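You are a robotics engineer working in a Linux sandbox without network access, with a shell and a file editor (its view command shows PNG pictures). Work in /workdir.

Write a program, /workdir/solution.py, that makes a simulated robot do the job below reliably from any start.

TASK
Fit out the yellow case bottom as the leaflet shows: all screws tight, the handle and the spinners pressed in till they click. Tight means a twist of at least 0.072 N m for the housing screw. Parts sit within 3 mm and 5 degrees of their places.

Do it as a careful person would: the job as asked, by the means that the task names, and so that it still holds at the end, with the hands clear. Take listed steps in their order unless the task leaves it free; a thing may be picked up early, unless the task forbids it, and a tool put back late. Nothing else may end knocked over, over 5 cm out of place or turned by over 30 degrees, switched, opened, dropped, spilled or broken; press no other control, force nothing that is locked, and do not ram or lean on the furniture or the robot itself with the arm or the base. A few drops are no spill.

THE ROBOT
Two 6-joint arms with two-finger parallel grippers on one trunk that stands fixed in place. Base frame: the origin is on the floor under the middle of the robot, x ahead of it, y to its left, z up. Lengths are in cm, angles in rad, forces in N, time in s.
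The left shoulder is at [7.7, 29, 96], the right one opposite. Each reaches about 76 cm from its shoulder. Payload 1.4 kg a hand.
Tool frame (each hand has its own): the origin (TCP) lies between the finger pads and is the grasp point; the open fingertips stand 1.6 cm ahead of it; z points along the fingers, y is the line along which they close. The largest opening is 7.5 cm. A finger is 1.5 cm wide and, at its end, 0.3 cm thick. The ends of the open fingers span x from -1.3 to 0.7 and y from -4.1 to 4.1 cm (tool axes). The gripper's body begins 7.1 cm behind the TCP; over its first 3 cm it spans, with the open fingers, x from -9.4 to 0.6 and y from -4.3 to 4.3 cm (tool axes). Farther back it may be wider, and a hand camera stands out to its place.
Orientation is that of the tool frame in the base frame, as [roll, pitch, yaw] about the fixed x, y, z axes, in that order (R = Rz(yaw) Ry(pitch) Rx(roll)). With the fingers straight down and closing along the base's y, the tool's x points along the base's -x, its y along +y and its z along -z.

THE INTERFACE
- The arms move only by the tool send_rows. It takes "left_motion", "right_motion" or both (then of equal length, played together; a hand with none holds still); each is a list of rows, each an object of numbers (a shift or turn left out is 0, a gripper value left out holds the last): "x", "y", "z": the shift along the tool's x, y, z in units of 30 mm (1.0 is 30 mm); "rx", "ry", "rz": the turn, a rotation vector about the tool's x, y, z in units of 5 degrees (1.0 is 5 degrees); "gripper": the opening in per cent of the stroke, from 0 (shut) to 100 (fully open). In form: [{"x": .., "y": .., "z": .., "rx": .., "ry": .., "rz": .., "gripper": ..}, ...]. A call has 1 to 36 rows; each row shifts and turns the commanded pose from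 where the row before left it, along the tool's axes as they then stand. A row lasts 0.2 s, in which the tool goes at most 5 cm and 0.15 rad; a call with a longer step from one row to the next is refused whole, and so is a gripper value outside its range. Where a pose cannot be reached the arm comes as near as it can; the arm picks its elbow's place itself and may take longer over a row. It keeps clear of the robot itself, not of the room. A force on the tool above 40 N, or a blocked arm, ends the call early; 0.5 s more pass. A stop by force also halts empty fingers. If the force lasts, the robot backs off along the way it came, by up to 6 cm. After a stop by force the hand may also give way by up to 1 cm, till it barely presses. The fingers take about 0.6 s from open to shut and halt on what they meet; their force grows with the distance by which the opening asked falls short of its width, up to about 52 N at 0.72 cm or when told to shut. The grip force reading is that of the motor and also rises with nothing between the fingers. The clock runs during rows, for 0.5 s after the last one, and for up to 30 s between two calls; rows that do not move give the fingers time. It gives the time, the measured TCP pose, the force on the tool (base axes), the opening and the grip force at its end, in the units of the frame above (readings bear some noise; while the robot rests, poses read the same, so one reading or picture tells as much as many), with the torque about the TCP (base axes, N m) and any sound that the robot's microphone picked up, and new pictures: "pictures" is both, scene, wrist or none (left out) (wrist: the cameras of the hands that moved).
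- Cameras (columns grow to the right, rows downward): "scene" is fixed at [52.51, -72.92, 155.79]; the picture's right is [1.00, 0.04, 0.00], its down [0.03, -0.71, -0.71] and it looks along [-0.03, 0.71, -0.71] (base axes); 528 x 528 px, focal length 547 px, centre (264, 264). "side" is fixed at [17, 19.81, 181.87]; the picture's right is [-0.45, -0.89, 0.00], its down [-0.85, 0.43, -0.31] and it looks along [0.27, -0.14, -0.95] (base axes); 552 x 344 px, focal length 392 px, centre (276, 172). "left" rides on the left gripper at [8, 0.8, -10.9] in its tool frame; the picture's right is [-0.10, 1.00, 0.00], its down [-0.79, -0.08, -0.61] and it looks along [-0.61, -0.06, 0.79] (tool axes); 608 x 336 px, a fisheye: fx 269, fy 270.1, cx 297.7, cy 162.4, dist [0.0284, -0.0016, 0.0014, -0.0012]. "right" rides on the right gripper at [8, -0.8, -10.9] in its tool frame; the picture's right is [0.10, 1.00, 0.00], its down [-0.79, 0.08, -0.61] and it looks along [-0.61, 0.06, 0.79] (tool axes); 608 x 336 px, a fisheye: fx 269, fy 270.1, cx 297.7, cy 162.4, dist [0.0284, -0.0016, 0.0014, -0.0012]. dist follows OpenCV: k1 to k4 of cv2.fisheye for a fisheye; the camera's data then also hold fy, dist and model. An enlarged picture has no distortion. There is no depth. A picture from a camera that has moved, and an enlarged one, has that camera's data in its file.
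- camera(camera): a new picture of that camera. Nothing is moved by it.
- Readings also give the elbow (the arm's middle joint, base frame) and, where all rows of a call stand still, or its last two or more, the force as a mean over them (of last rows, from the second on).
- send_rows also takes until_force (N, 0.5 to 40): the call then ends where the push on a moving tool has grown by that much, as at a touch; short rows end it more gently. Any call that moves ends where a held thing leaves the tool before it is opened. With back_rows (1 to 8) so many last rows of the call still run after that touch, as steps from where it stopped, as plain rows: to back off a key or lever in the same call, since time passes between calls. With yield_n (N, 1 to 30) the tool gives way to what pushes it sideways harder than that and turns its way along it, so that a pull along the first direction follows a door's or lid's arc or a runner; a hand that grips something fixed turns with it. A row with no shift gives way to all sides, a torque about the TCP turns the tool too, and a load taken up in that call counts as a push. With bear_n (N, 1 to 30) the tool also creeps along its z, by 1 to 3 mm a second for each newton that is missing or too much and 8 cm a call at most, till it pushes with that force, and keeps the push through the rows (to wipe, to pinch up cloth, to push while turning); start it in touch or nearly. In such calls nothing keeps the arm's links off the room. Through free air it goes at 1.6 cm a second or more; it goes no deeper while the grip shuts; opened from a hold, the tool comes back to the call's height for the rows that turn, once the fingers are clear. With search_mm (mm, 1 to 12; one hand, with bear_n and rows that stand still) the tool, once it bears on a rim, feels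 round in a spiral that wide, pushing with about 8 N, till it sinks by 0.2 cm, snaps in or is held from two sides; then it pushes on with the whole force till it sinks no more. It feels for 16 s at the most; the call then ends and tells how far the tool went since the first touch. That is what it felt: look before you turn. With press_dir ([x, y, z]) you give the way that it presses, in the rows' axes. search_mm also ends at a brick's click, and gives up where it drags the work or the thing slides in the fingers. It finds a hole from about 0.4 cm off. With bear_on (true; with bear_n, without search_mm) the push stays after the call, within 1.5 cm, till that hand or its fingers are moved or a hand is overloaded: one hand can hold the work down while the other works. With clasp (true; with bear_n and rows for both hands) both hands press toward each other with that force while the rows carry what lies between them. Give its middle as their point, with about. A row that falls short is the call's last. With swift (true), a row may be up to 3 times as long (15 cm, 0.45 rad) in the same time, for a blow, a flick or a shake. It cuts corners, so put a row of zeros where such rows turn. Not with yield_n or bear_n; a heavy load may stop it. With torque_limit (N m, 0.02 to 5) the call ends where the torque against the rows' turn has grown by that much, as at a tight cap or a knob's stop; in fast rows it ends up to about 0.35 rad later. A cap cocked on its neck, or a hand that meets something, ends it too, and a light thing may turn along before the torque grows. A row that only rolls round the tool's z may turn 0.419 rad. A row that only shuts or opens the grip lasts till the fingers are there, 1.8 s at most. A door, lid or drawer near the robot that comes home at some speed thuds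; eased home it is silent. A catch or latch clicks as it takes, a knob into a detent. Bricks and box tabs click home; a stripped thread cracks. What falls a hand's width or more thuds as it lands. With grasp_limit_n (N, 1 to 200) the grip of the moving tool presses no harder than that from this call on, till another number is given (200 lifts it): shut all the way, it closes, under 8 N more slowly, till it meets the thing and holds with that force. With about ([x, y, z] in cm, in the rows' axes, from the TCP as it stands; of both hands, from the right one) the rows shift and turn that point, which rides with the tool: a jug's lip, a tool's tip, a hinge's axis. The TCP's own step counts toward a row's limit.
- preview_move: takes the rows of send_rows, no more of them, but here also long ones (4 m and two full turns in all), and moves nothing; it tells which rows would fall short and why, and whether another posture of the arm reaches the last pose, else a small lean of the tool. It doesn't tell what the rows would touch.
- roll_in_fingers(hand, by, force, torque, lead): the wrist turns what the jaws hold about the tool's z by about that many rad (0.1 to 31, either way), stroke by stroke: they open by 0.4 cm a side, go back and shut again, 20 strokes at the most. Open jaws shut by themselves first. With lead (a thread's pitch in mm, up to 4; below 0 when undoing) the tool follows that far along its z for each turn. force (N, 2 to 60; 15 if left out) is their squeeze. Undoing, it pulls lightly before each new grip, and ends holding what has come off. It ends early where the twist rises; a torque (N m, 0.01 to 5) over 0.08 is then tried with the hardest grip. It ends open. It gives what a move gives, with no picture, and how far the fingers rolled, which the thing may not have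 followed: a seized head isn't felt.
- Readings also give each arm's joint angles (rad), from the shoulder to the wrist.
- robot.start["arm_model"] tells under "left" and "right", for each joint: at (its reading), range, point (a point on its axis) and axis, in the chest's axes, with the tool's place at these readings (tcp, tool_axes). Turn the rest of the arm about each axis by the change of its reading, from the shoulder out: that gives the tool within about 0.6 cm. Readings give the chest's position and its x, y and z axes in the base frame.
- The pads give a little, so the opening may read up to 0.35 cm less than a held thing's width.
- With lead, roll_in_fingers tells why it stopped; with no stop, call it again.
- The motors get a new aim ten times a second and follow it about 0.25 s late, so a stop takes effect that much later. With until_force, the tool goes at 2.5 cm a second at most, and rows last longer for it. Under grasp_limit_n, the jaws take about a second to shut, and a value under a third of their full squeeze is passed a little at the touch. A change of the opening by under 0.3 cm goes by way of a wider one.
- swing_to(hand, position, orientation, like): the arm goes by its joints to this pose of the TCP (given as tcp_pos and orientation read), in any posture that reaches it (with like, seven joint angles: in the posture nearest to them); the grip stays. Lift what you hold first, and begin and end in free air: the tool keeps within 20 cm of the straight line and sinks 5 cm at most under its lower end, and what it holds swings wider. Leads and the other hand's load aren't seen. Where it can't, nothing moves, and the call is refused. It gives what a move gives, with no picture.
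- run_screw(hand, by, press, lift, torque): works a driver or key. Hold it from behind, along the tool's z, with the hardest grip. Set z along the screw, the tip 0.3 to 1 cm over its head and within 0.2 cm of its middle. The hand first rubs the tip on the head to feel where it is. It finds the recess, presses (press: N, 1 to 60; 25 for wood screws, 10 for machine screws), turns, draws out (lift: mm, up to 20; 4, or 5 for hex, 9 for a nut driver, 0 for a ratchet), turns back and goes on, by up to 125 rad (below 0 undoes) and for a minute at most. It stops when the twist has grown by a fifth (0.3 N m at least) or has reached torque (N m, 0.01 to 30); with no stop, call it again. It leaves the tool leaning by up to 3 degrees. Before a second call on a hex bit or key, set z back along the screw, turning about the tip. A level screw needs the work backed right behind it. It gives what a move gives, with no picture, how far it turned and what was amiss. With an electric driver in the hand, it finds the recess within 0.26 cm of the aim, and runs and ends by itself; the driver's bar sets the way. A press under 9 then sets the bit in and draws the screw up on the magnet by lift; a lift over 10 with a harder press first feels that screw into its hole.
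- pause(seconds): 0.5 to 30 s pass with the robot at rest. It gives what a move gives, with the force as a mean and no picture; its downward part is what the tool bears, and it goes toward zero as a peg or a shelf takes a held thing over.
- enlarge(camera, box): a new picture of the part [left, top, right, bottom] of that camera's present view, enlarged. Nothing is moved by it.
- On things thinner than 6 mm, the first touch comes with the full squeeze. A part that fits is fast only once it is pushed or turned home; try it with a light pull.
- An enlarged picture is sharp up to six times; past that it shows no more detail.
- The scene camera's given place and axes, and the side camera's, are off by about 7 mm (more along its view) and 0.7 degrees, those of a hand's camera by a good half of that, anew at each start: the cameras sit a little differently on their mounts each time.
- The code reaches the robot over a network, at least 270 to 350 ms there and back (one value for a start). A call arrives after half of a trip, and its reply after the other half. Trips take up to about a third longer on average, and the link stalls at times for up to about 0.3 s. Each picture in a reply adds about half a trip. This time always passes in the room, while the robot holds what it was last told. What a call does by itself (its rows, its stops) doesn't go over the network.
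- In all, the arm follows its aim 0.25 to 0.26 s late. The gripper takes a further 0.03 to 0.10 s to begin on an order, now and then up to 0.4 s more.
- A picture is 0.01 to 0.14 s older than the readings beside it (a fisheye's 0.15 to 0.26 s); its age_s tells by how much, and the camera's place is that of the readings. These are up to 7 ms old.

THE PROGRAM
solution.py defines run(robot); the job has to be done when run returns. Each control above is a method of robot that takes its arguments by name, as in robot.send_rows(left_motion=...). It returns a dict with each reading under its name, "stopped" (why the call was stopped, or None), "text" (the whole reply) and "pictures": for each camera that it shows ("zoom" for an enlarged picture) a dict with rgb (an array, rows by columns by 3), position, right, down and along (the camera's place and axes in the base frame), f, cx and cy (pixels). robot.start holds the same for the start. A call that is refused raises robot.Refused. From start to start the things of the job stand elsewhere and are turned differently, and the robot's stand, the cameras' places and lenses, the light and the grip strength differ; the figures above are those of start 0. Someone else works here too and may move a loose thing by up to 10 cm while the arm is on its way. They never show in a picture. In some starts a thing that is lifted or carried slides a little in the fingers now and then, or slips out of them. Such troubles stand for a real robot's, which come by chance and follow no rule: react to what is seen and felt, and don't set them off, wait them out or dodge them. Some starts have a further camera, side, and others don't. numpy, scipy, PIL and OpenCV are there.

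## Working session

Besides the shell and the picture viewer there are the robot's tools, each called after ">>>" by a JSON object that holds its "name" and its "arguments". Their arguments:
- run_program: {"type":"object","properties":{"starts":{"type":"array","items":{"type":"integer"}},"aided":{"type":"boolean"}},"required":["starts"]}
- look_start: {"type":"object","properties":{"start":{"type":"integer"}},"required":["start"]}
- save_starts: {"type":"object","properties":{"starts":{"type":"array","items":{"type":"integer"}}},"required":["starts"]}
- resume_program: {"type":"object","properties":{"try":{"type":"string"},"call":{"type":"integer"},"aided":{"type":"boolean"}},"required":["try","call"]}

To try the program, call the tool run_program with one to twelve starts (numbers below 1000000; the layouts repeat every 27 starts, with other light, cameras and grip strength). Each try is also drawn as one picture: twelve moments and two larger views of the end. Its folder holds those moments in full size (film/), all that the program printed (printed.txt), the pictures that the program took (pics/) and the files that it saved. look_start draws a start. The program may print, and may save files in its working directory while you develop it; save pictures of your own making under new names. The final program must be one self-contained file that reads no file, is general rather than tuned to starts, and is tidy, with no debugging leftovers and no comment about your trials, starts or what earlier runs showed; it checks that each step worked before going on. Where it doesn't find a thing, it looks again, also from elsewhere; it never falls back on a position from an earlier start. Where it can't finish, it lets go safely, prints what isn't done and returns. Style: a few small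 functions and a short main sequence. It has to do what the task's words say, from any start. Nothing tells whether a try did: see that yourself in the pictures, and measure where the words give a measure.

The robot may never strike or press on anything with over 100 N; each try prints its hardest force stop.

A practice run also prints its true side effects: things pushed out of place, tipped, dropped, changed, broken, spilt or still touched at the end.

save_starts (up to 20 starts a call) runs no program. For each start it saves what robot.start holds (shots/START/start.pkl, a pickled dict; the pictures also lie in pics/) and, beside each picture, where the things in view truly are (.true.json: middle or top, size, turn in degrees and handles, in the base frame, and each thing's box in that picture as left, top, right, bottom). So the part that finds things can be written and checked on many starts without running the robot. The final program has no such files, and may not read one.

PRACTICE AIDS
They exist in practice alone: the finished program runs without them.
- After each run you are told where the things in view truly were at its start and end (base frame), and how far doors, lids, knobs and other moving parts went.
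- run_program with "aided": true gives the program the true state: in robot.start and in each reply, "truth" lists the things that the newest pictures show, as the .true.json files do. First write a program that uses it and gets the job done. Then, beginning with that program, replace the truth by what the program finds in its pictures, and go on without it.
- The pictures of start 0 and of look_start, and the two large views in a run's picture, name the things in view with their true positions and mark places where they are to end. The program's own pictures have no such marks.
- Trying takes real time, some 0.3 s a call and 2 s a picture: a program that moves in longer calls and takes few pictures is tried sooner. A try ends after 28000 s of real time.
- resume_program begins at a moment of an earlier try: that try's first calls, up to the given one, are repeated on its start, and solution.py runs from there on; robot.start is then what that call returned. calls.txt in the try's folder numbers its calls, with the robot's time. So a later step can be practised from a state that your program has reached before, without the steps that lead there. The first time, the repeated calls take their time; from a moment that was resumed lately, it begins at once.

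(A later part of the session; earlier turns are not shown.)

```bash
cd /workdir && cat src/d_arm.py src/e_bench.py
```

```text
# ---------------------------------------------------------------- the arms

class Trouble(Exception):
    """A step didn't work out."""


EASY_POSTURE = np.array([0.0, 0.7, 1.2, 0.7, 1.57, 0.0])
STIFFNESS = np.array([8000, 8000, 8000, 1000, 1000, 1000])  # N cm per rad
FRICTION = np.array([0.007, 0.018, 0.012, 0.009, 0.008, 0.007])  # rad by which a joint trails its aim
SHAKE = np.array([0.007, 0.03, -0.025, -0.012, 0.009, 0.008])
PLAY = np.array([0.12, 0.04, 0.04, 0.04, 0.12, 0.12]) * DEG  # slack that the readings don't show
STRETCHED = 0.55  # elbow angle under which the arm is hard to steer
WIDE = 7.5


class Chain:
    """The joints of one arm, from the robot's own model of it."""

    def __init__(self, start, side):
        model = start["arm_model"][side]
        chest = frame(np.transpose(start["chest axes"]), start["chest position"])
        self.moving = np.flatnonzero(np.ptp(model["range"], axis=1) > 0)
        self.rest, self.limits = np.array(model["at"])[self.moving], np.array(model["range"])[self.moving].T
        self.axes = unit(np.array(model["axis"])[self.moving] @ chest[:3, :3].T)
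        self.points = apply(chest, model["point"])[self.moving]
        self.tool = chest @ frame(np.transpose(model["tool_axes"]), model["tcp"])

    def forward(self, q):
        """Tool poses, Jacobians and joint places for rows of joint angles."""
        T, axes, points = np.tile(np.eye(4), (len(q), 1, 1)), [], []
        for axis, point, angle in zip(self.axes, self.points, (q - self.rest).T):
            axes.append(T[:, :3, :3] @ axis)
            points.append(T[:, :3, :3] @ point + T[:, :3, 3])
            T[:, :3, :3] = T[:, :3, :3] @ Rotation.from_rotvec(np.outer(angle, axis)).as_matrix()
            T[:, :3, 3] = points[-1] - T[:, :3, :3] @ point
        T, axes, points = T @ self.tool, np.stack(axes, axis=1), np.stack(points, axis=1)
        return T, np.concatenate([np.cross(axes, T[:, None, :3, 3] - points), axes], axis=2).transpose(0, 2, 1), points

    def pose(self, q):
        return self.forward(q[None])[0][0]

    def jacobian(self, q):
        return self.forward(q[None])[1][0]

    def within(self, q):
        """Joint angles kept clear of the joints' ends and of a straight elbow."""
        return np.clip(q, np.where(np.arange(6) == 2, STRETCHED - 0.13, self.limits[0] + 0.03), self.limits[1] - 0.03)

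    def inverse(self, targets, seed=EASY_POSTURE, rounds=40, elbow=0.0):
        """Joint angles for many tool poses, with the elbow bent by so much at least, and how far each falls short (cm)."""
        targets, weight = np.reshape(targets, (-1, 4, 4)), np.array([1, 1, 1, 20, 20, 20])
        q, short, change = np.tile(seed, (len(targets), 1)), np.ones(len(targets)), np.ones(len(targets))
        low, high = np.where(np.arange(6) == 2, elbow, self.limits[0]), self.limits[1]
        for _ in range(rounds):
            busy = np.flatnonzero(change > 1e-5)
            if len(busy):
                T, J, _ = self.forward(q[busy])
                turn = Rotation.from_matrix(targets[busy, :3, :3] @ T[:, :3, :3].transpose(0, 2, 1)).as_rotvec()
                miss, Jt = np.c_[targets[busy, :3, 3] - T[:, :3, 3], turn] * weight, J.transpose(0, 2, 1) * weight
                for _ in range(2):
                    step = np.linalg.solve(Jt @ Jt.transpose(0, 2, 1) + 0.3 * np.eye(6), Jt @ miss[..., None])[..., 0]
                    Jt = Jt * np.where(step < 0, q[busy] > low, q[busy] < high)[..., None]
                change[busy], short[busy] = np.abs(step).max(axis=1), np.linalg.norm(miss, axis=1)
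                q[busy] = np.clip(q[busy] + step / np.maximum(change[busy, None] / 0.4, 1), low, high)
        return q, short


def shaken(aims, levels):
    """Aims with a to-and-fro of every joint added, which frees the joints from their friction."""
    return aims + np.outer(levels * (-1.0) ** np.arange(len(levels))[::-1], SHAKE)


class Arm:
    """An arm with its gripper and camera. Poses are true ones: those read, corrected by the measured offsets."""

    def __init__(self, robot, side):
        self.robot, self.side, self.chain = robot, side, Chain(robot.start, side)
        self.offsets, self.mount = np.zeros(6), np.eye(4)
        self.held, self.grip, self.parked, self.clicks = None, np.eye(4), False, 0
        self.read(robot.start)
        self.aim = self.q
        self.lens = inv(self.pose) @ camera_pose(robot.start["pictures"][side])
        self.fisheye = View(robot.start["pictures"][side], np.eye(4))

    def read(self, reply):
        def value(name):
            return np.array(reply[f"{self.side}_{name}"])
        T = frame(Rotation.from_euler("xyz", value("orientation")).as_matrix(), value("tcp_pos"))
        self.q = self.chain.inverse(T, value("joint angles")[self.chain.moving])[0][0]
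        self.width, self.force, self.reply = float(value("width")), value("contact_force"), reply
        self.clicks += sum(line.count("snap") + line.count("click") for line in reply["text"].splitlines() if line.startswith("heard"))

    @property
    def pose(self):
        return self.chain.pose(self.q + self.offsets)

    def aims(self, poses, forces=(0, 0, 0), at=None):
        """Aims for the joints that bring the tool to the poses, there to push with the forces at a point."""
        q = self.chain.inverse(poses, self.q, elbow=STRETCHED)[0]
        T, J, _ = self.chain.forward(q)
        forces = np.atleast_2d(forces) + np.zeros((len(q), 3))
        torques = np.cross(0 * T[:, :3, 3] if at is None else at - T[:, :3, 3], forces)
        return q - self.offsets + (np.c_[forces, torques][:, None] @ J)[:, 0] / STIFFNESS

    def anchor(self, q):
        """Go to an aim by the joints; the robot's commanded pose is then known exactly, whatever it was before."""
        goal, like = self.chain.pose(q), np.zeros(7)
        like[self.chain.moving] = q
        angles = Rotation.from_matrix(goal[:3, :3]).as_euler("xyz")
        try:
            self.read(self.robot.swing_to(hand=self.side, position=goal[:3, 3].tolist(), orientation=angles.tolist(), like=like.tolist()))
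        except self.robot.Refused as refusal:
            raise Trouble(f"the {self.side} arm can't swing: {refusal}")
        self.aim = self.q if self.reply["stopped"] else q

    def swing(self, T):
        self.anchor(self.chain.within(self.chain.inverse(T, elbow=STRETCHED)[0][0] - self.offsets))
        self.play([self.aim] * 3)

    def play(self, aims, opening=None, pace=1.0, **options):
        """Send the joints through the aims, one row each, or more where a step is too long for the pace."""
        path, openings = [self.aim], []
        for aim, width in zip(self.chain.within(aims), np.broadcast_to(opening, len(aims))):
            move = self.chain.jacobian((path[-1] + aim) / 2) @ (aim - path[-1])
            size = max(np.linalg.norm(move[:3]) / 4, np.linalg.norm(move[3:]) / 0.13, np.abs(aim - path[-1]).max() / 0.2)
            path += list(np.linspace(path[-1], aim, int(size / pace) + 2)[1:])
            openings += [width] * (int(size / pace) + 1)
        poses, rows = self.chain.forward(np.array(path))[0], []
        for step, width in zip(inv(poses[:-1]) @ poses[1:], openings):
            values = np.r_[step[:3, 3] / 3, Rotation.from_matrix(step[:3, :3]).as_rotvec() / (5 * DEG)]
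            rows.append(dict(zip(("x", "y", "z", "rx", "ry", "rz"), values.round(6).tolist())))
            if width is not None:
                rows[-1]["gripper"] = float(np.clip(width / WIDE, 0, 1) * 100)
        self.aim, self.parked = path[-1], False
        for first in range(0, len(rows), 36):
            self.read(self.robot.send_rows(**{f"{self.side}_motion": rows[first:first + 36]}, **options))
            if self.reply["stopped"]:
                self.aim = self.q
                raise Trouble(self.reply["stopped"])
            if any("out of reach" in key for key in self.reply):
                log('   SHORT', [(k, v) for k, v in self.reply.items() if 'reach' in k], self.q, path[-1])  #L
                self.anchor(self.chain.within(self.q))
                raise Trouble(f"the {self.side} arm fell short")

    def glide(self, T):
        """Go to T, shaking the joints less and less so that they end in the middle of their friction."""
        count = int(np.linalg.norm(gap(self.pose, T)[:3]) / 0.6)
        aims = self.aims(np.array([*between(self.pose, T, count + 1)] + [T] * 10))
        self.play(shaken(aims, np.r_[[1.6] * count, np.linspace(2, 0.5, 10), 0]))
        bound = np.array([0.35] * 3 + [0.01] * 3)
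        self.aim = self.aims(nudged(T, 0.4 * np.clip(gap(T, self.pose), -bound, bound)))[0]
        log('    glide', gap(T, self.pose) * [1, 1, 1, 57, 57, 57], 'q2 %.2f' % self.q[2], 'F', self.force)  #L

    def settle(self, T, within, weights=np.eye(3), tries=4):
        """Come to rest at T in free air, as exactly as the readings tell."""
        for _ in range(tries):
            self.glide(T)
            if np.linalg.norm(weights @ gap(self.pose, T)[:3]) < within:
                return

    def leading(self, poses, forces=(0, 0, 0), at=None):
        """Aims that draw the tool from the first pose through the others, running ahead by the joints' friction."""
        leads = [0 * FRICTION]
        for step in np.diff(self.aims(poses), axis=0):
            leads.append(np.clip(leads[-1] + 12 * step, -FRICTION, FRICTION))
        return self.aims(poses, forces, at) + [leads[1], *leads[1:]]

    def lift(self, height):
        """Go straight up."""
        T = raised(self.pose, height)
        aims = self.leading(np.array([self.pose, *between(self.pose, T, 2 + int(height / 0.7))]))
        self.play([*aims, aims[-1], self.aims(T)[0]], pace=0.5)
        log('    lift', gap(T, self.pose) * [1, 1, 1, 57, 57, 57], 'F', self.force, 'w', self.width)  #L

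    def fall_line(self):
        """The tool's motion per cm of sinking when the shoulder alone turns, and that turn."""
        rates = self.chain.jacobian(self.q)[:3, 1]
        return rates / -rates[2], np.eye(6)[1] / -rates[2]

    def lower(self, height):
        """Come down to a height, or to a light touch, by the shoulder alone, which keeps the tool on a known line."""
        turn = self.fall_line()[1]
        aim = self.aims(self.pose)[0] + np.sign(turn) * 0.7 * FRICTION
        for _ in range(4):
            left = self.pose[2, 3] - height
            if left > 0.1:
                self.play(np.linspace(aim, aim + 0.8 * left * turn, 3))
                aim = self.aim
                log('    lower: left %.2f -> %.2f' % (left, self.pose[2, 3] - height), 'F', self.force)  #L

    def bear(self, T, forces, at, level=1.0, **options):
        """Stay at T and push with one force after the other, shaking the joints."""
        aims = self.aims(np.array([T] * len(forces)), forces, at)
        self.play(shaken(aims, level * np.minimum(1, np.arange(len(aims))[::-1] / 3)), **options)
        log('    bear', forces[-1], gap(T, self.pose) * [1, 1, 1, 57, 57, 57], 'F', self.force, 'w', self.width)  #L

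    def set_fingers(self, opening, force=200):
        self.play([self.aims(self.pose)[0]] * 2, opening, grasp_limit_n=force)

    def picture(self, point=None, radius=None):
        """The hand camera's whole picture, or one enlarged round a point, and the camera's true pose."""
        if point is None:
            picture = self.robot.camera(camera=self.side)["pictures"][self.side]
        else:
            local = apply(inv(self.pose @ self.mount @ self.lens), point)
            size = self.fisheye.size
            half = np.clip(self.fisheye.focal[0] * np.arctan(radius / np.linalg.norm(local)), 45, size[1] / 2 - 1)
            centre = np.clip(self.fisheye.project(local), half, size - half - 1)
            corners = np.r_[centre - half, centre + half].astype(int).tolist()
            picture = self.robot.enlarge(camera=self.side, box=corners)["pictures"]["zoom"]
        read, crept = self.chain.pose(self.q), np.array(picture["position"]) - apply(self.chain.pose(self.q), self.lens[:3, 3])
        self.q = self.chain.inverse(nudged(read, np.r_[crept, 0, 0, 0]), self.q)[0][0]
        return picture, self.pose @ self.mount @ inv(self.chain.pose(self.q)) @ camera_pose(picture)


# ---------------------------------------------------------------- the bench and what is on it

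CAMERA = np.array([8, 0, -10.9])


class Thing:
    """A thing with its pose T, the thing that it sits on or in (None: the table or a hand), and its due pose there."""

    def __init__(self, name, shape, T, base=None):
        self.name, self.shape, self.T, self.base = name, shape, T, base
        self.local, self.fitted = inv(base.T) @ T if base else None, False


def hand_points(width):
    """Points on the skin of a gripper, in its tool frame; the fingers' ends come first."""
    ends = [(x, k * (width / 2 + y), z) for k in (-1, 1) for z, thick in ((1.6, 0.25), (0.7, 0.4), (-0.2, 0.55), (-1, 0.7))
            for x in np.linspace(0.6, -0.6 - 0.85 * (1.6 - z), 3) for y in (0, thick)]
    blades = [(x, k * (width / 2 + y), z) for k in (-1, 1) for z, thick in ((-2.5, 1.3), (-4, 1.9), (-5.3, 2.4))
              for x in np.linspace(0.6, -0.6 - 0.85 * (1.6 - z), 3) for y in (0, thick)]
    body = box((0.6, -4.4, -9.4), (-4.5, -1.5, 1.5, 4.5), (-5.5, -10, -16))
    camera = CAMERA + box((-1.4, 1.4), (-2.1, 0, 2.1), (-2.6, 0.2)) @ pose(turn=(0, -0.66, 0))[:3, :3].T
    return np.array(ends), np.vstack([blades, body, camera])


class Bench:
    """Both arms and all that is known of the things on the table."""

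    def __init__(self, robot):
        self.robot, self.things, self.table = robot, [], 74.0
        self.arms = self.left, self.right = Arm(robot, "left"), Arm(robot, "right")

    def add(self, name, shape, T, base=None):
        self.things.append(Thing(name, shape, T, base))
        return self.things[-1]

    def named(self, name):
        return [thing for thing in self.things if thing.name == name]

    def bearers(self, thing):
        """The thing and all that it sits on, the lowest first."""
        return self.bearers(thing.base) + [thing] if thing else []

    def riders(self, thing):
        direct = [other for other in self.things if other.base is thing]
        return direct + [rider for other in direct for rider in self.riders(other)]

    def put(self, thing, T):
        """Note a new pose of a thing; what sits on it goes along."""
        change = T @ inv(thing.T)
        for other in [thing] + self.riders(thing):
            other.T = change @ other.T

    def upright(self, thing):
        return flat(*thing.T[:2, 3], self.table, yaw_of(thing.T))

    def clearance(self, points, without=()):
        """Least distance of each set of points from the table and the things."""
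        least = points[..., 2] - self.table
        for thing in self.things:
            if thing not in without:
                local, shape = apply(inv(thing.T), points), thing.shape
                near = np.all((local > shape.low - 4) & (local < shape.high + 4), axis=-1)
                beyond = np.maximum(shape.boxes[:, 0] - local[near, None], local[near, None] - shape.boxes[:, 1])
                distance = np.linalg.norm(np.maximum(beyond, 0), axis=2) + np.minimum(beyond.max(axis=2), 0)
                least[near] = np.minimum(least[near], distance.min(axis=1))
        return least.min(axis=-1)

    # ---- moving about

    def room(self, arm, poses):
        """Clearance of the hand and what it holds at each of the poses."""
        points = np.vstack(hand_points(arm.width))
        if arm.held:
            points = np.vstack([points, apply(arm.grip, arm.held.shape.points[::7])])
        return self.clearance(placed(poses, points), [arm.held])

    def park(self, arm):
        if not arm.parked:
            side = 1 if arm is self.left else -1
            self.travel(arm, raised(arm.pose, 4), make_way=False)
            self.travel(arm, hand((26, side * 42, 101), side * 0.5, 0), make_way=False)
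            arm.swing(hand((26, side * 42, 101), side * 0.5, 0))
            arm.parked = True

    def travel(self, arm, T, opening=None, make_way=True):
        """Go to T, up and over whatever is in the way, with the other arm stood aside."""
        if make_way:
            self.park(self.right if arm is self.left else self.left)
        here, aim = arm.pose, arm.aims(T)[0]
        needed = min(2.0, *(self.room(arm, np.array([here, T])) - 0.1))
        for top in min(here[2, 3], T[2, 3]) + np.arange(0, 30, 1.5):
            ends = [raised(end, max(0, top - end[2, 3])) for end in (here, T)]
            up, down = arm.aims(between(here, ends[0], 2)), arm.aims(between(T, ends[1], 2))[::-1]
            room = self.room(arm, arm.chain.forward(np.linspace(up[-1], down[0], 30) + arm.offsets)[0])
            if room.min() > needed and (room[3:-3].min() > 2.0 or np.linalg.norm(gap(here, T)[:2]) < 3):
                break
        aims = [*up] * int(ends[0][2, 3] > here[2, 3]) + [*down] * int(ends[1][2, 3] > T[2, 3]) + [aim] * 3
        arm.play(aims, opening, pace=0.6 if arm.held else 0.9)

    def viewpoint(self, arm, point, distance, turn=0.0, least_tilt=0):
        """The steepest pose in reach from which the hand camera sees a point just clear of the fingers."""
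        outward = point - arm.chain.points[0]
        heading, sight = np.arctan2(outward[1], outward[0]) + turn, arm.lens[:3, 3] + distance * unit(np.array([-0.45, 0, 1]))
        poses = np.array([hand(point, heading, tilt * DEG) @ pose(-sight) for tilt in range(least_tilt, 65, 5)])
        short = arm.chain.inverse(poses, elbow=STRETCHED)[1]
        return poses[np.argmin(short + (self.room(arm, poses) < 3) * 5 + 0.01 * np.arange(len(poses)))]

    # ---- looking

    def look(self, arm, point=None, radius=None):
        picture, camera = arm.picture(point, radius)
        if arm.held:
            arm.held.T = arm.pose @ arm.grip
        view = View(picture, camera)
        view.gripper = gripper(arm.pose, arm.width)
        return view

    def measure(self, view, thing, prior, spread, enough=0.7, shape=None):
        """Fit a thing in a view, where the gripper and the other things may hide parts of it."""
        change, riders = prior @ inv(thing.T), self.riders(thing)
        view.others = view.gripper + [(other.shape, change @ other.T if other in riders else other.T) for other in self.things
                                      if other is not thing and not (shape and other in riders)]
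        return best_fit([view], shape or thing.shape, prior, spread, enough)


def placed(poses, points):
    return points @ poses[:, :3, :3].transpose(0, 2, 1) + poses[:, None, :3, 3]


def find_case(bench):
    """Roughly place the case from the room's cameras, with the arms out of the way if need be."""
    pictures = [bench.robot.start["pictures"]["scene"]]
    for _ in range(3):
        for picture in pictures:
            view = View(picture, camera_pose(picture))
            for guess in scan(view, CASE, flat(z=bench.table), (55, 0), 35, 2):
                T, match, _ = fit([view], CASE, guess, loose(2, 6, 1.5, 1))
                if match > 0.5:
                    return bench.add("case", CASE, flat(*T[:2, 3], bench.table, yaw_of(T) % np.pi - np.pi))
        for arm in bench.arms:
            bench.park(arm)
        pictures = [bench.robot.camera(camera=name)["pictures"][name] for name in ("scene", "left", "right")]
    raise Trouble("the case is not to be seen")


def measure_mount(arm, views):
    """Where the camera really sits on the hand, from the fingers in its pictures."""
    shapes = gripper(np.eye(4), arm.width)
    for view in views:
        view.others = shapes[2:]
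    arm.mount = inv(best_fit(views, joined(shapes[:2]), np.eye(4), seen_from(arm.lens[:3, 3], np.eye(4), 0.4, 0.4), 0.6)[0])


def solve_offsets(bench, case, sightings):
    """Joint offsets of both arms and the pose of the case that agree best with all sightings of it."""
    start = np.r_[case.T[:3, 3], yaw_of(case.T)]

    def misses(x):
        out = [x[:12] / (1.5 * DEG), (x[12:] - start) / (2, 2, 1, 2 * DEG)]
        for arm, q, seen, whiten in sightings:
            offsets = x[:6] if arm is bench.left else x[6:12]
            out.append(whiten @ gap(arm.chain.pose(q + offsets) @ seen, flat(*x[12:])))
        return np.concatenate(out)
    x = least_squares(misses, np.r_[bench.left.offsets, bench.right.offsets, start], loss="soft_l1", f_scale=2, x_scale="jac").x
    bench.left.offsets, bench.right.offsets, bench.table, case.T = x[:6], x[6:12], x[14], flat(*x[12:])


def calibrate(bench, case):
    """Each hand camera looks at the case from several sides, to learn how far the readings are off."""
    sightings = []
    for arm, end in ((bench.left, -1), (bench.right, 1)):
        tour = [((end * 4, 0), 34, 0, 0), ((end * 9, -4), 24, 0.5, 0), ((end * 9, 3), 24, -0.5, 10),
                ((0, 0), 24, 0, 35), ((end * 6, -3), 22, end * 0.9, 20), ((-end * 4, -2), 24, -end * 0.3, 20)]
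        for stop, (spot, distance, turn, tilt) in enumerate(tour):
            goal, first = bench.viewpoint(arm, apply(case.T, (*spot, DECK)), distance, turn, tilt), stop == 0
            if first:
                bench.park(bench.right if arm is bench.left else bench.left)
                arm.swing(goal)
            else:
                bench.travel(arm, goal)
            picture, camera = arm.picture()
            if first:
                measure_mount(arm, [View(picture, inv(arm.pose @ arm.mount) @ camera)])
                camera = arm.pose @ arm.mount @ inv(arm.chain.pose(arm.q)) @ camera_pose(picture)
            view = View(picture, camera, gripper(arm.pose, arm.width))
            T, match, covariance = best_fit([view], CASE, case.T, seen_from(view.eye, case.T, *((1.5, 3) if first else (0.6, 1))), 0.66, 10)
            if match > 0.6:
                slack = arm.chain.jacobian(arm.q) * PLAY
                slack[:3] += np.cross(slack[3:].T, T[:3, 3] - arm.pose[:3, 3]).T
                noise = 4 * covariance + slack @ slack.T + loose(0.03, 0.05) ** 2
                sightings.append((arm, arm.q, inv(arm.pose) @ T, inv(np.linalg.cholesky(noise))))
                solve_offsets(bench, case, sightings)
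        if sum(sighting[0] is arm for sighting in sightings) < 3:
            raise Trouble(f"the {arm.side} hand's camera doesn't make out the case")


def spot(bench, view, shape, middle, radius, wanted, without=(), rest=None):
    """Up to so many poses at which a view shows a shape lying on the table, other than where known things are."""
    view.others = view.gripper + [(thing.shape, thing.T) for thing in bench.things if thing not in without]
    guesses = scan(view, shape, flat(z=bench.table) if rest is None else rest, middle, radius, 3 + 3 * wanted)
    fits, found = [fit([view], shape, guess, loose(1, 8, 0.3, 0.5)) for guess in guesses], []
    for T, match, _ in sorted(fits, key=lambda result: -result[1]):
        if len(found) < wanted and match > 0.72 and view.share_shown(shape, T) > 0.75:
            found.append(T)
            view.others.append((shape, T))
    return found


STOCK = {"housing": (HOUSING, 4, None, None, []), "handle": (HANDLE, 1, None, None, []),
         "screw rack": (SCREW_RACK, 1, "screw", SCREW, SCREW_SLOTS), "bush rack": (BUSH_RACK, 1, "bush", BUSH, BUSH_SLOTS),
         "spinner rack": (SPINNER_RACK, 1, "spinner", SPINNER, SPINNER_SLOTS), "screwdriver": (DRIVER, 1, None, None, [])}


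def survey(bench):
    """Look over the table, from place to place, till all the things are found."""
    def missing():
        return {name: entry[1] - len(bench.named(name)) for name, entry in STOCK.items() if entry[1] > len(bench.named(name))}
    for x, y in ((44, -28), (60, -32), (45, 28), (63, 33), (70, 42), (50, 45), (42, 5), (44, -42), (68, -42), (72, 25), (66, -20)):
        arm, middle = bench.left if y > 0 else bench.right, np.array([x, y, bench.table])
        if set(missing()) - {"screwdriver"}:
            bench.travel(arm, bench.viewpoint(arm, middle, 34), WIDE)
            view = bench.look(arm)
            for name, wanted in missing().items():
                shape, _, part, part_shape, slots = STOCK[name]
                for T in spot(bench, view, joined([(shape, np.eye(4))] + [(part_shape, slot) for slot in slots]), middle, 28, wanted):
                    thing = bench.add(name, shape, T)
                    for slot in slots:
                        bench.add(part, part_shape, T @ slot, thing)
                    bench.put(thing, bench.upright(thing))
                    log('found', name, T[:3, 3], yaw_of(T) / DEG)  #L
    if set(missing()) - {"screwdriver"}:
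        raise Trouble(f"not found on the table: {missing()}")
```

```bash
cd /workdir && cat src/f_plan.py src/g_act.py
```

```text
# ---------------------------------------------------------------- planning how a part gets to its place

class Hold:
    """A way to hold a part: where the pads meet it, how far the fingers reach below that, their heading and gap."""

    def __init__(self, point, drop, heading, width, cost=0.0):
        self.point, self.drop, self.heading, self.width, self.cost = np.array(point), drop, heading * DEG, width, cost
        self.opening = min(WIDE, width + (1.5 if width > 1 else 0.8))

    def tool(self, tilt):
        """The tool's pose in the part's axes."""
        back = self.drop * np.tan(tilt)
        ahead = (min(self.drop / np.tan(tilt + 1e-6), 1.2 / np.cos(tilt) - back) - back) / 2
        return flat(*self.point, self.heading) @ hand((-ahead, 0, -self.drop), 0, tilt) @ pose((-0.6, 0, -1.6))


class Spot:
    """A place for a part: its pose in the axes of the thing that bears it, and how deep it goes in there."""

    def __init__(self, base, local, depth=0.0):
        self.base, self.local, self.depth = base, local, depth

    @property
    def T(self):
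        return self.local if self.base is None else self.base.T @ self.local


HOLDS = {"housing": [Hold((BORE_X, 0, 1.6), 0.75, k * 90, 4.5) for k in (-1, 1)] + [Hold((1.2, 0, 1.5), 0.7, k, 5.6, 0.3) for k in (0, 180)]
         + [Hold((BORE_X, -k * 1.7, 1.8), 0.6, k * 90, 4.5, 0.4) for k in (-1, 1)],
         "handle": [Hold((x, 0, 2.8), 1.0, 0, 2.4, -0.1 * x) for x in (0, -1.5, -3)],
         "screw": [Hold((0, 0, 0.2), 0.3, 0, 0.9)],
         "bush": [Hold((0, 0, 0.2), 0.4, 0, 2.6)],
         "spinner": [Hold((1.6, 0, 3.6), 2.0, k, 5.0) for k in (-90, 90)] + [Hold((1.0, 0, 3.8), 1.5, k, 4.3) for k in (0, 180)]}
LIKE_TURNS = {"housing": 1, "handle": 2, "screw": 18, "bush": 18, "spinner": 1}
TILTS = np.arange(0, 58, 3) * DEG


def strain(bench, arm, poses, rise, opening, without):
    """How awkward it is for an arm to rise from each tool pose; infinite where that is out of reach or too near anything."""
    outward = poses[:, :2, 3] - arm.chain.points[0][:2]
    askew = 1 - np.sum(unit(outward) * np.c_[poses[:, 1, 1], -poses[:, 0, 1]], axis=1)
    wrist = np.linalg.norm(outward - 17 * poses[:, :2, 2], axis=1)
    costs, index = np.full(len(poses), np.inf), np.flatnonzero((askew < 1.4) & (wrist < 60))
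    q, short = arm.chain.inverse(np.r_[poses[index], raised(poses[index], rise)], rounds=12, elbow=STRETCHED)
    q, short = q.reshape(2, -1, 6), short.reshape(2, -1).max(axis=0)
    margin, elbow = np.minimum(q - arm.chain.limits[0], arm.chain.limits[1] - q).min(axis=(0, 2)), q[..., 2].min(axis=0)
    ok = (short < 0.02) & (margin > 0.12) & (elbow > STRETCHED + 0.05)
    if ok.any():
        index = index[ok]
        ends, body = (bench.clearance(placed(poses[index], points), without) for points in hand_points(opening))
        cost = (np.arccos(-0.999999 * poses[index, 2, 2]) / 0.9) ** 4 + 0.18 / (elbow[ok] - 0.5) + 0.03 / margin[ok] + 0.1 * askew[index]
        costs[index] = np.where((ends > 0.02) & (body > 0.4), cost + 0.3 * (ends < 0.1) + 0.3 / np.maximum(body, 0.1) ** 2, np.inf)
    return costs


def reaches(bench, name, T, rise, without):
    """For each arm, hold and tilt: the least strain of having a part at T, and the like pose of the part that gives it."""
    turns = [T @ flat(yaw=2 * np.pi * k / LIKE_TURNS[name]) for k in range(LIKE_TURNS[name])]
    table = {}
    for hold in HOLDS[name]:
        poses = np.array([turn @ tool for tool in map(hold.tool, TILTS) for turn in turns])
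        focus = apply(T, hold.point) - hold.drop * UP
        lines = focus + unit(placed(poses, CAMERA[None]) - focus) * np.arange(0.8, 6, 0.5)[:, None]
        hidden = bench.clearance(lines, without) < 0.2
        for arm in bench.arms:
            costs = (strain(bench, arm, poses, rise, hold.opening, without) + hidden).reshape(len(TILTS), -1) + hold.cost
            table.update({(arm, hold, k): (row.min(), turns[row.argmin()]) for k, row in enumerate(costs) if row.min() < np.inf})
    return table


def hop_cost(start, end):
    """The cheapest way to carry a part between two poses in one grasp, given their tables of reaches."""
    return min(((1 + start[way][0] + end[way][0], way) for way in start if way in end), key=lambda pair: pair[0], default=(np.inf, None))


def plan(bench, parts, goal, stands):
    """The first hop of the cheapest way for one of the parts to the goal: part, arm, hold, tilt, spot, and both poses."""
    name, spots = parts[0].name, [goal] + stands
    parts = [part for part in parts if bench.bearers(part)[0].name == "case"][:1] or parts
    tables = [reaches(bench, name, spot.T, goal.depth + 1, parts if len(parts) == 1 else []) for spot in spots]
    links = np.array([[hop_cost(start, end)[0] for end in tables] for start in tables])
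    onward = np.r_[0, np.full(len(stands), np.inf)]
    for _ in range(4):
        onward = np.minimum(onward, (links + onward).min(axis=1))
    best = (np.inf,)
    for part in parts:
        start = reaches(bench, name, part.T, goal.depth + 1, [part])
        for spot, table, rest in zip(spots, tables, onward):
            cost, way = hop_cost(start, table)
            if cost + rest < best[0]:
                best = (cost + rest, part, way, start[way][1], spot, table[way][1])
    if best[0] == np.inf:
        raise Trouble(f"no way to bring a {name} to its place")
    _, part, (arm, hold, k), start, spot, end = best
    part.local = part.local @ inv(part.T) @ start if part.base else None
    part.T = start
    log('plan', name, part.T[:3, 3], '->', end[:3, 3], 'goal' if spot is goal else 'stand', arm.side, 'tilt', TILTS[k] / DEG,  #L
        'headings', wrap(yaw_of(start) + hold.heading) / DEG, wrap(yaw_of(end) + hold.heading) / DEG, 'cost %.2f' % best[0])  #L
    return part, arm, hold, TILTS[k], spot, inv(spot.T) @ end


# ---------------------------------------------------------------- picking and placing

SQUEEZE = {"housing": 40, "handle": 50, "screw": 30, "bush": 40, "spinner": 50}
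AIM = {"housing": 0.1, "handle": 0.08, "screw": 0.06, "bush": 0.07, "spinner": 0.07}


class Astray(Trouble):
    """A thing isn't where it was thought to be."""

    def __init__(self, thing):
        super().__init__(f"the {thing.name} isn't where it was")
        self.thing = thing


def slack(thing, again):
    """How far a thing may be from where it is expected, once what it sits on has been measured."""
    if thing.base is None:
        return loose(0.2, 0.6, 0.12, 0.25) if again else loose(0.5, 1.5 if thing.name == "case" else 3, 0.3, 0.4)
    if thing.name == "screw" and thing.base.name == "housing":
        return loose(0.04, 1, 0.2, 0.3 if thing.fitted else 3)
    if thing.fitted:
        return loose(0.12, 1.5, 0.03, 0.3)
    return loose(0.3, 3, 0.03, 0.3) if thing.base.name == "case" else loose(0.12, 3, 0.1, 1 + (thing.name == "spinner"))


def sight(bench, arm, thing, point, again=False):
    """Measure afresh where a thing is, and all that it sits on, in pictures round a point."""
    root, *upper = bench.bearers(thing)
    view = bench.look(arm, point, 7)
    whole = joined([(other.shape, inv(root.T) @ other.T) for other in [root] + bench.riders(root)]) if "rack" in root.name else None
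    T, match, _ = bench.measure(view, root, root.T if again else bench.upright(root), slack(root, again), 0.65 if root.name == "case" else 0.75, whole)
    if match < 0.45:
        raise Astray(root)
    bench.put(root, T)
    for other in upper:
        if other.name == "screw":
            view = bench.look(arm, point, 4)
        T, match, _ = bench.measure(view, other, other.base.T @ other.local, slack(other, again), 0.6)
        if match > (0.45 if other.name == "housing" else 0.25):
            bench.put(other, T)
        elif not other.fitted:
            raise Astray(other)
    return view


def sight_held(bench, arm, view=None):
    """Measure how the held part lies between the pads."""
    part, small = arm.held, arm.held.name == "screw"
    if small or view is None:
        middle = apply(arm.pose @ arm.grip, (part.shape.low + part.shape.high) / 2)
        view = bench.look(arm, middle, max(3.5, 0.8 * np.max(part.shape.high - part.shape.low)))
    view.gripper = gripper(arm.pose, arm.width + 0.15)
    turns, axes, T = np.array([6, 4, 6] if small else [1, 3, 1]) * DEG, np.kron(np.eye(2), arm.pose[:3, :3]), arm.pose @ arm.grip
    found = bench.measure(view, part, T, axes @ np.diag([0.13, 0.08, 0.13, *turns]), 0.6)
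    if found[1] < (0.4 if part.name in ("screw", "bush") else 0.55):
        slid = min(0.7, part.shape.high[2] / 4)
        found = max(found, bench.measure(view, part, raised(T, -slid), axes @ np.diag([slid, 0.08, slid, *turns * (1, 3, 1)]), 0.62),
                    key=lambda result: result[1])
    log('    held', part.name, 'change', gap(T, found[0]) * [1, 1, 1, 57, 57, 57], 'w', arm.width)  #L
    if found[1] > 0.3:
        part.T, arm.grip = found[0], inv(arm.pose) @ found[0]


def headroom(part, hold):
    """How far the hand has to rise for its fingers to clear a part that it has let go."""
    return part.shape.high[2] - hold.point[2] + hold.drop + 1


def peck(arm, T, within, beyond, weights=np.eye(2)):
    """From just above, come down on T and so much beyond, if nothing is in the way."""
    line = arm.fall_line()[0]
    arm.settle(nudged(T, np.r_[-0.9 * line, 0, 0, 0]), within, weights @ np.c_[np.eye(2), line[:2]])
    arm.lower(T[2, 3] - beyond)


def pick(bench, arm, part, hold, tilt):
    def grasp():
        return part.T @ hold.tool(tilt)
    bench.travel(arm, raised(grasp(), headroom(part, hold) + 1.5), hold.opening + 1)
    sight(bench, arm, part, apply(part.T, hold.point))
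    arm.glide(raised(grasp(), max(1.3, headroom(part, hold) - 1)))
    sight(bench, arm, part, apply(part.T, hold.point), again=True)
    peck(arm, grasp(), AIM[part.name], 0, np.diag([0.4, 1]) @ (part.T @ flat(yaw=hold.heading))[:2, :2].T)
    log('   at part', gap(grasp(), arm.pose) * [1, 1, 1, 57, 57, 57])  #L
    arm.set_fingers(0, 7)
    arm.set_fingers(0, SQUEEZE[part.name])
    log('   closed', arm.width, gap(grasp(), arm.pose) * [1, 1, 1, 57, 57, 57], arm.reply[arm.side + '_grip_force'])  #L
    if abs(arm.width - hold.width + 0.1) > 0.35:
        arm.set_fingers(hold.opening)
        raise Trouble(f"the {part.name} isn't between the fingers")
    middle = apply(inv(arm.pose) @ part.T, hold.point)
    arm.held, arm.grip, part.base = part, pose((0, -middle[1], 0)) @ inv(arm.pose) @ part.T, None
    arm.lift(2.5)
    sight_held(bench, arm)


def enter(bench, arm, spot, turn):
    """Start the held part into a spot; gives the tool pose that seats it."""
    def seat():
        return spot.T @ turn @ inv(arm.grip)

    def entered():
        log('   entered?', gap(seat(), arm.pose) * [1, 1, 1, 57, 57, 57], 'depth', spot.depth)  #L
        return not spot.depth or arm.pose[2, 3] < seat()[2, 3] + spot.depth - 0.22
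    bench.travel(arm, raised(seat(), spot.depth + 3))
    arm.clicks = 0
    sight_held(bench, arm, sight(bench, arm, spot.base, spot.T[:3, 3]) if spot.base else None)
    for _ in range(6):
        if spot.depth:
            arm.glide(raised(seat(), spot.depth + 1.1))
            sight_held(bench, arm, sight(bench, arm, spot.base, spot.T[:3, 3], again=True))
        peck(arm, raised(seat(), spot.depth), AIM[arm.held.name] if spot.depth else 0.3, 0.4)
        if not entered():
            arm.bear(arm.pose, [(0, 0, -2.5)] * 6, spot.T[:3, 3], 0.7)
        if entered():
            return seat()
        arm.lift(0.8)
    raise Trouble(f"the {arm.held.name} doesn't go in")


def press(arm, seat, at, most):
    """Push toward the seat, harder whenever that brings nothing, up to so many newtons or till it clicks."""
    force = 3
    for _ in range(14):
        before = arm.pose[2, 3]
        arm.bear(raised(seat, before - seat[2, 3] - 0.2), [(0, 0, -force)] * 5, at, 0.7)
        log('   press %.0f N: over seat %.2f' % (force, arm.pose[2, 3] - seat[2, 3]), 'clicks', arm.clicks)  #L
        if before - arm.pose[2, 3] < 0.15:
            if force >= most or arm.clicks:
                break
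            force = min(most, force + 4)
    arm.bear(arm.pose, [(0, 0, -1)] * 5, at, 0.8)


def release(arm, spot, turn, hold):
    part, T = arm.held, spot.T @ turn
    if not spot.depth:
        off = inv(T) @ arm.pose @ arm.grip
        T = T @ flat(*off[:2, 3], 0, yaw_of(off))
    arm.held, part.T, part.base, part.local = None, T, spot.base, inv(spot.base.T) @ T if spot.base else None
    arm.set_fingers(hold.opening)
    arm.lift(headroom(part, hold))
```

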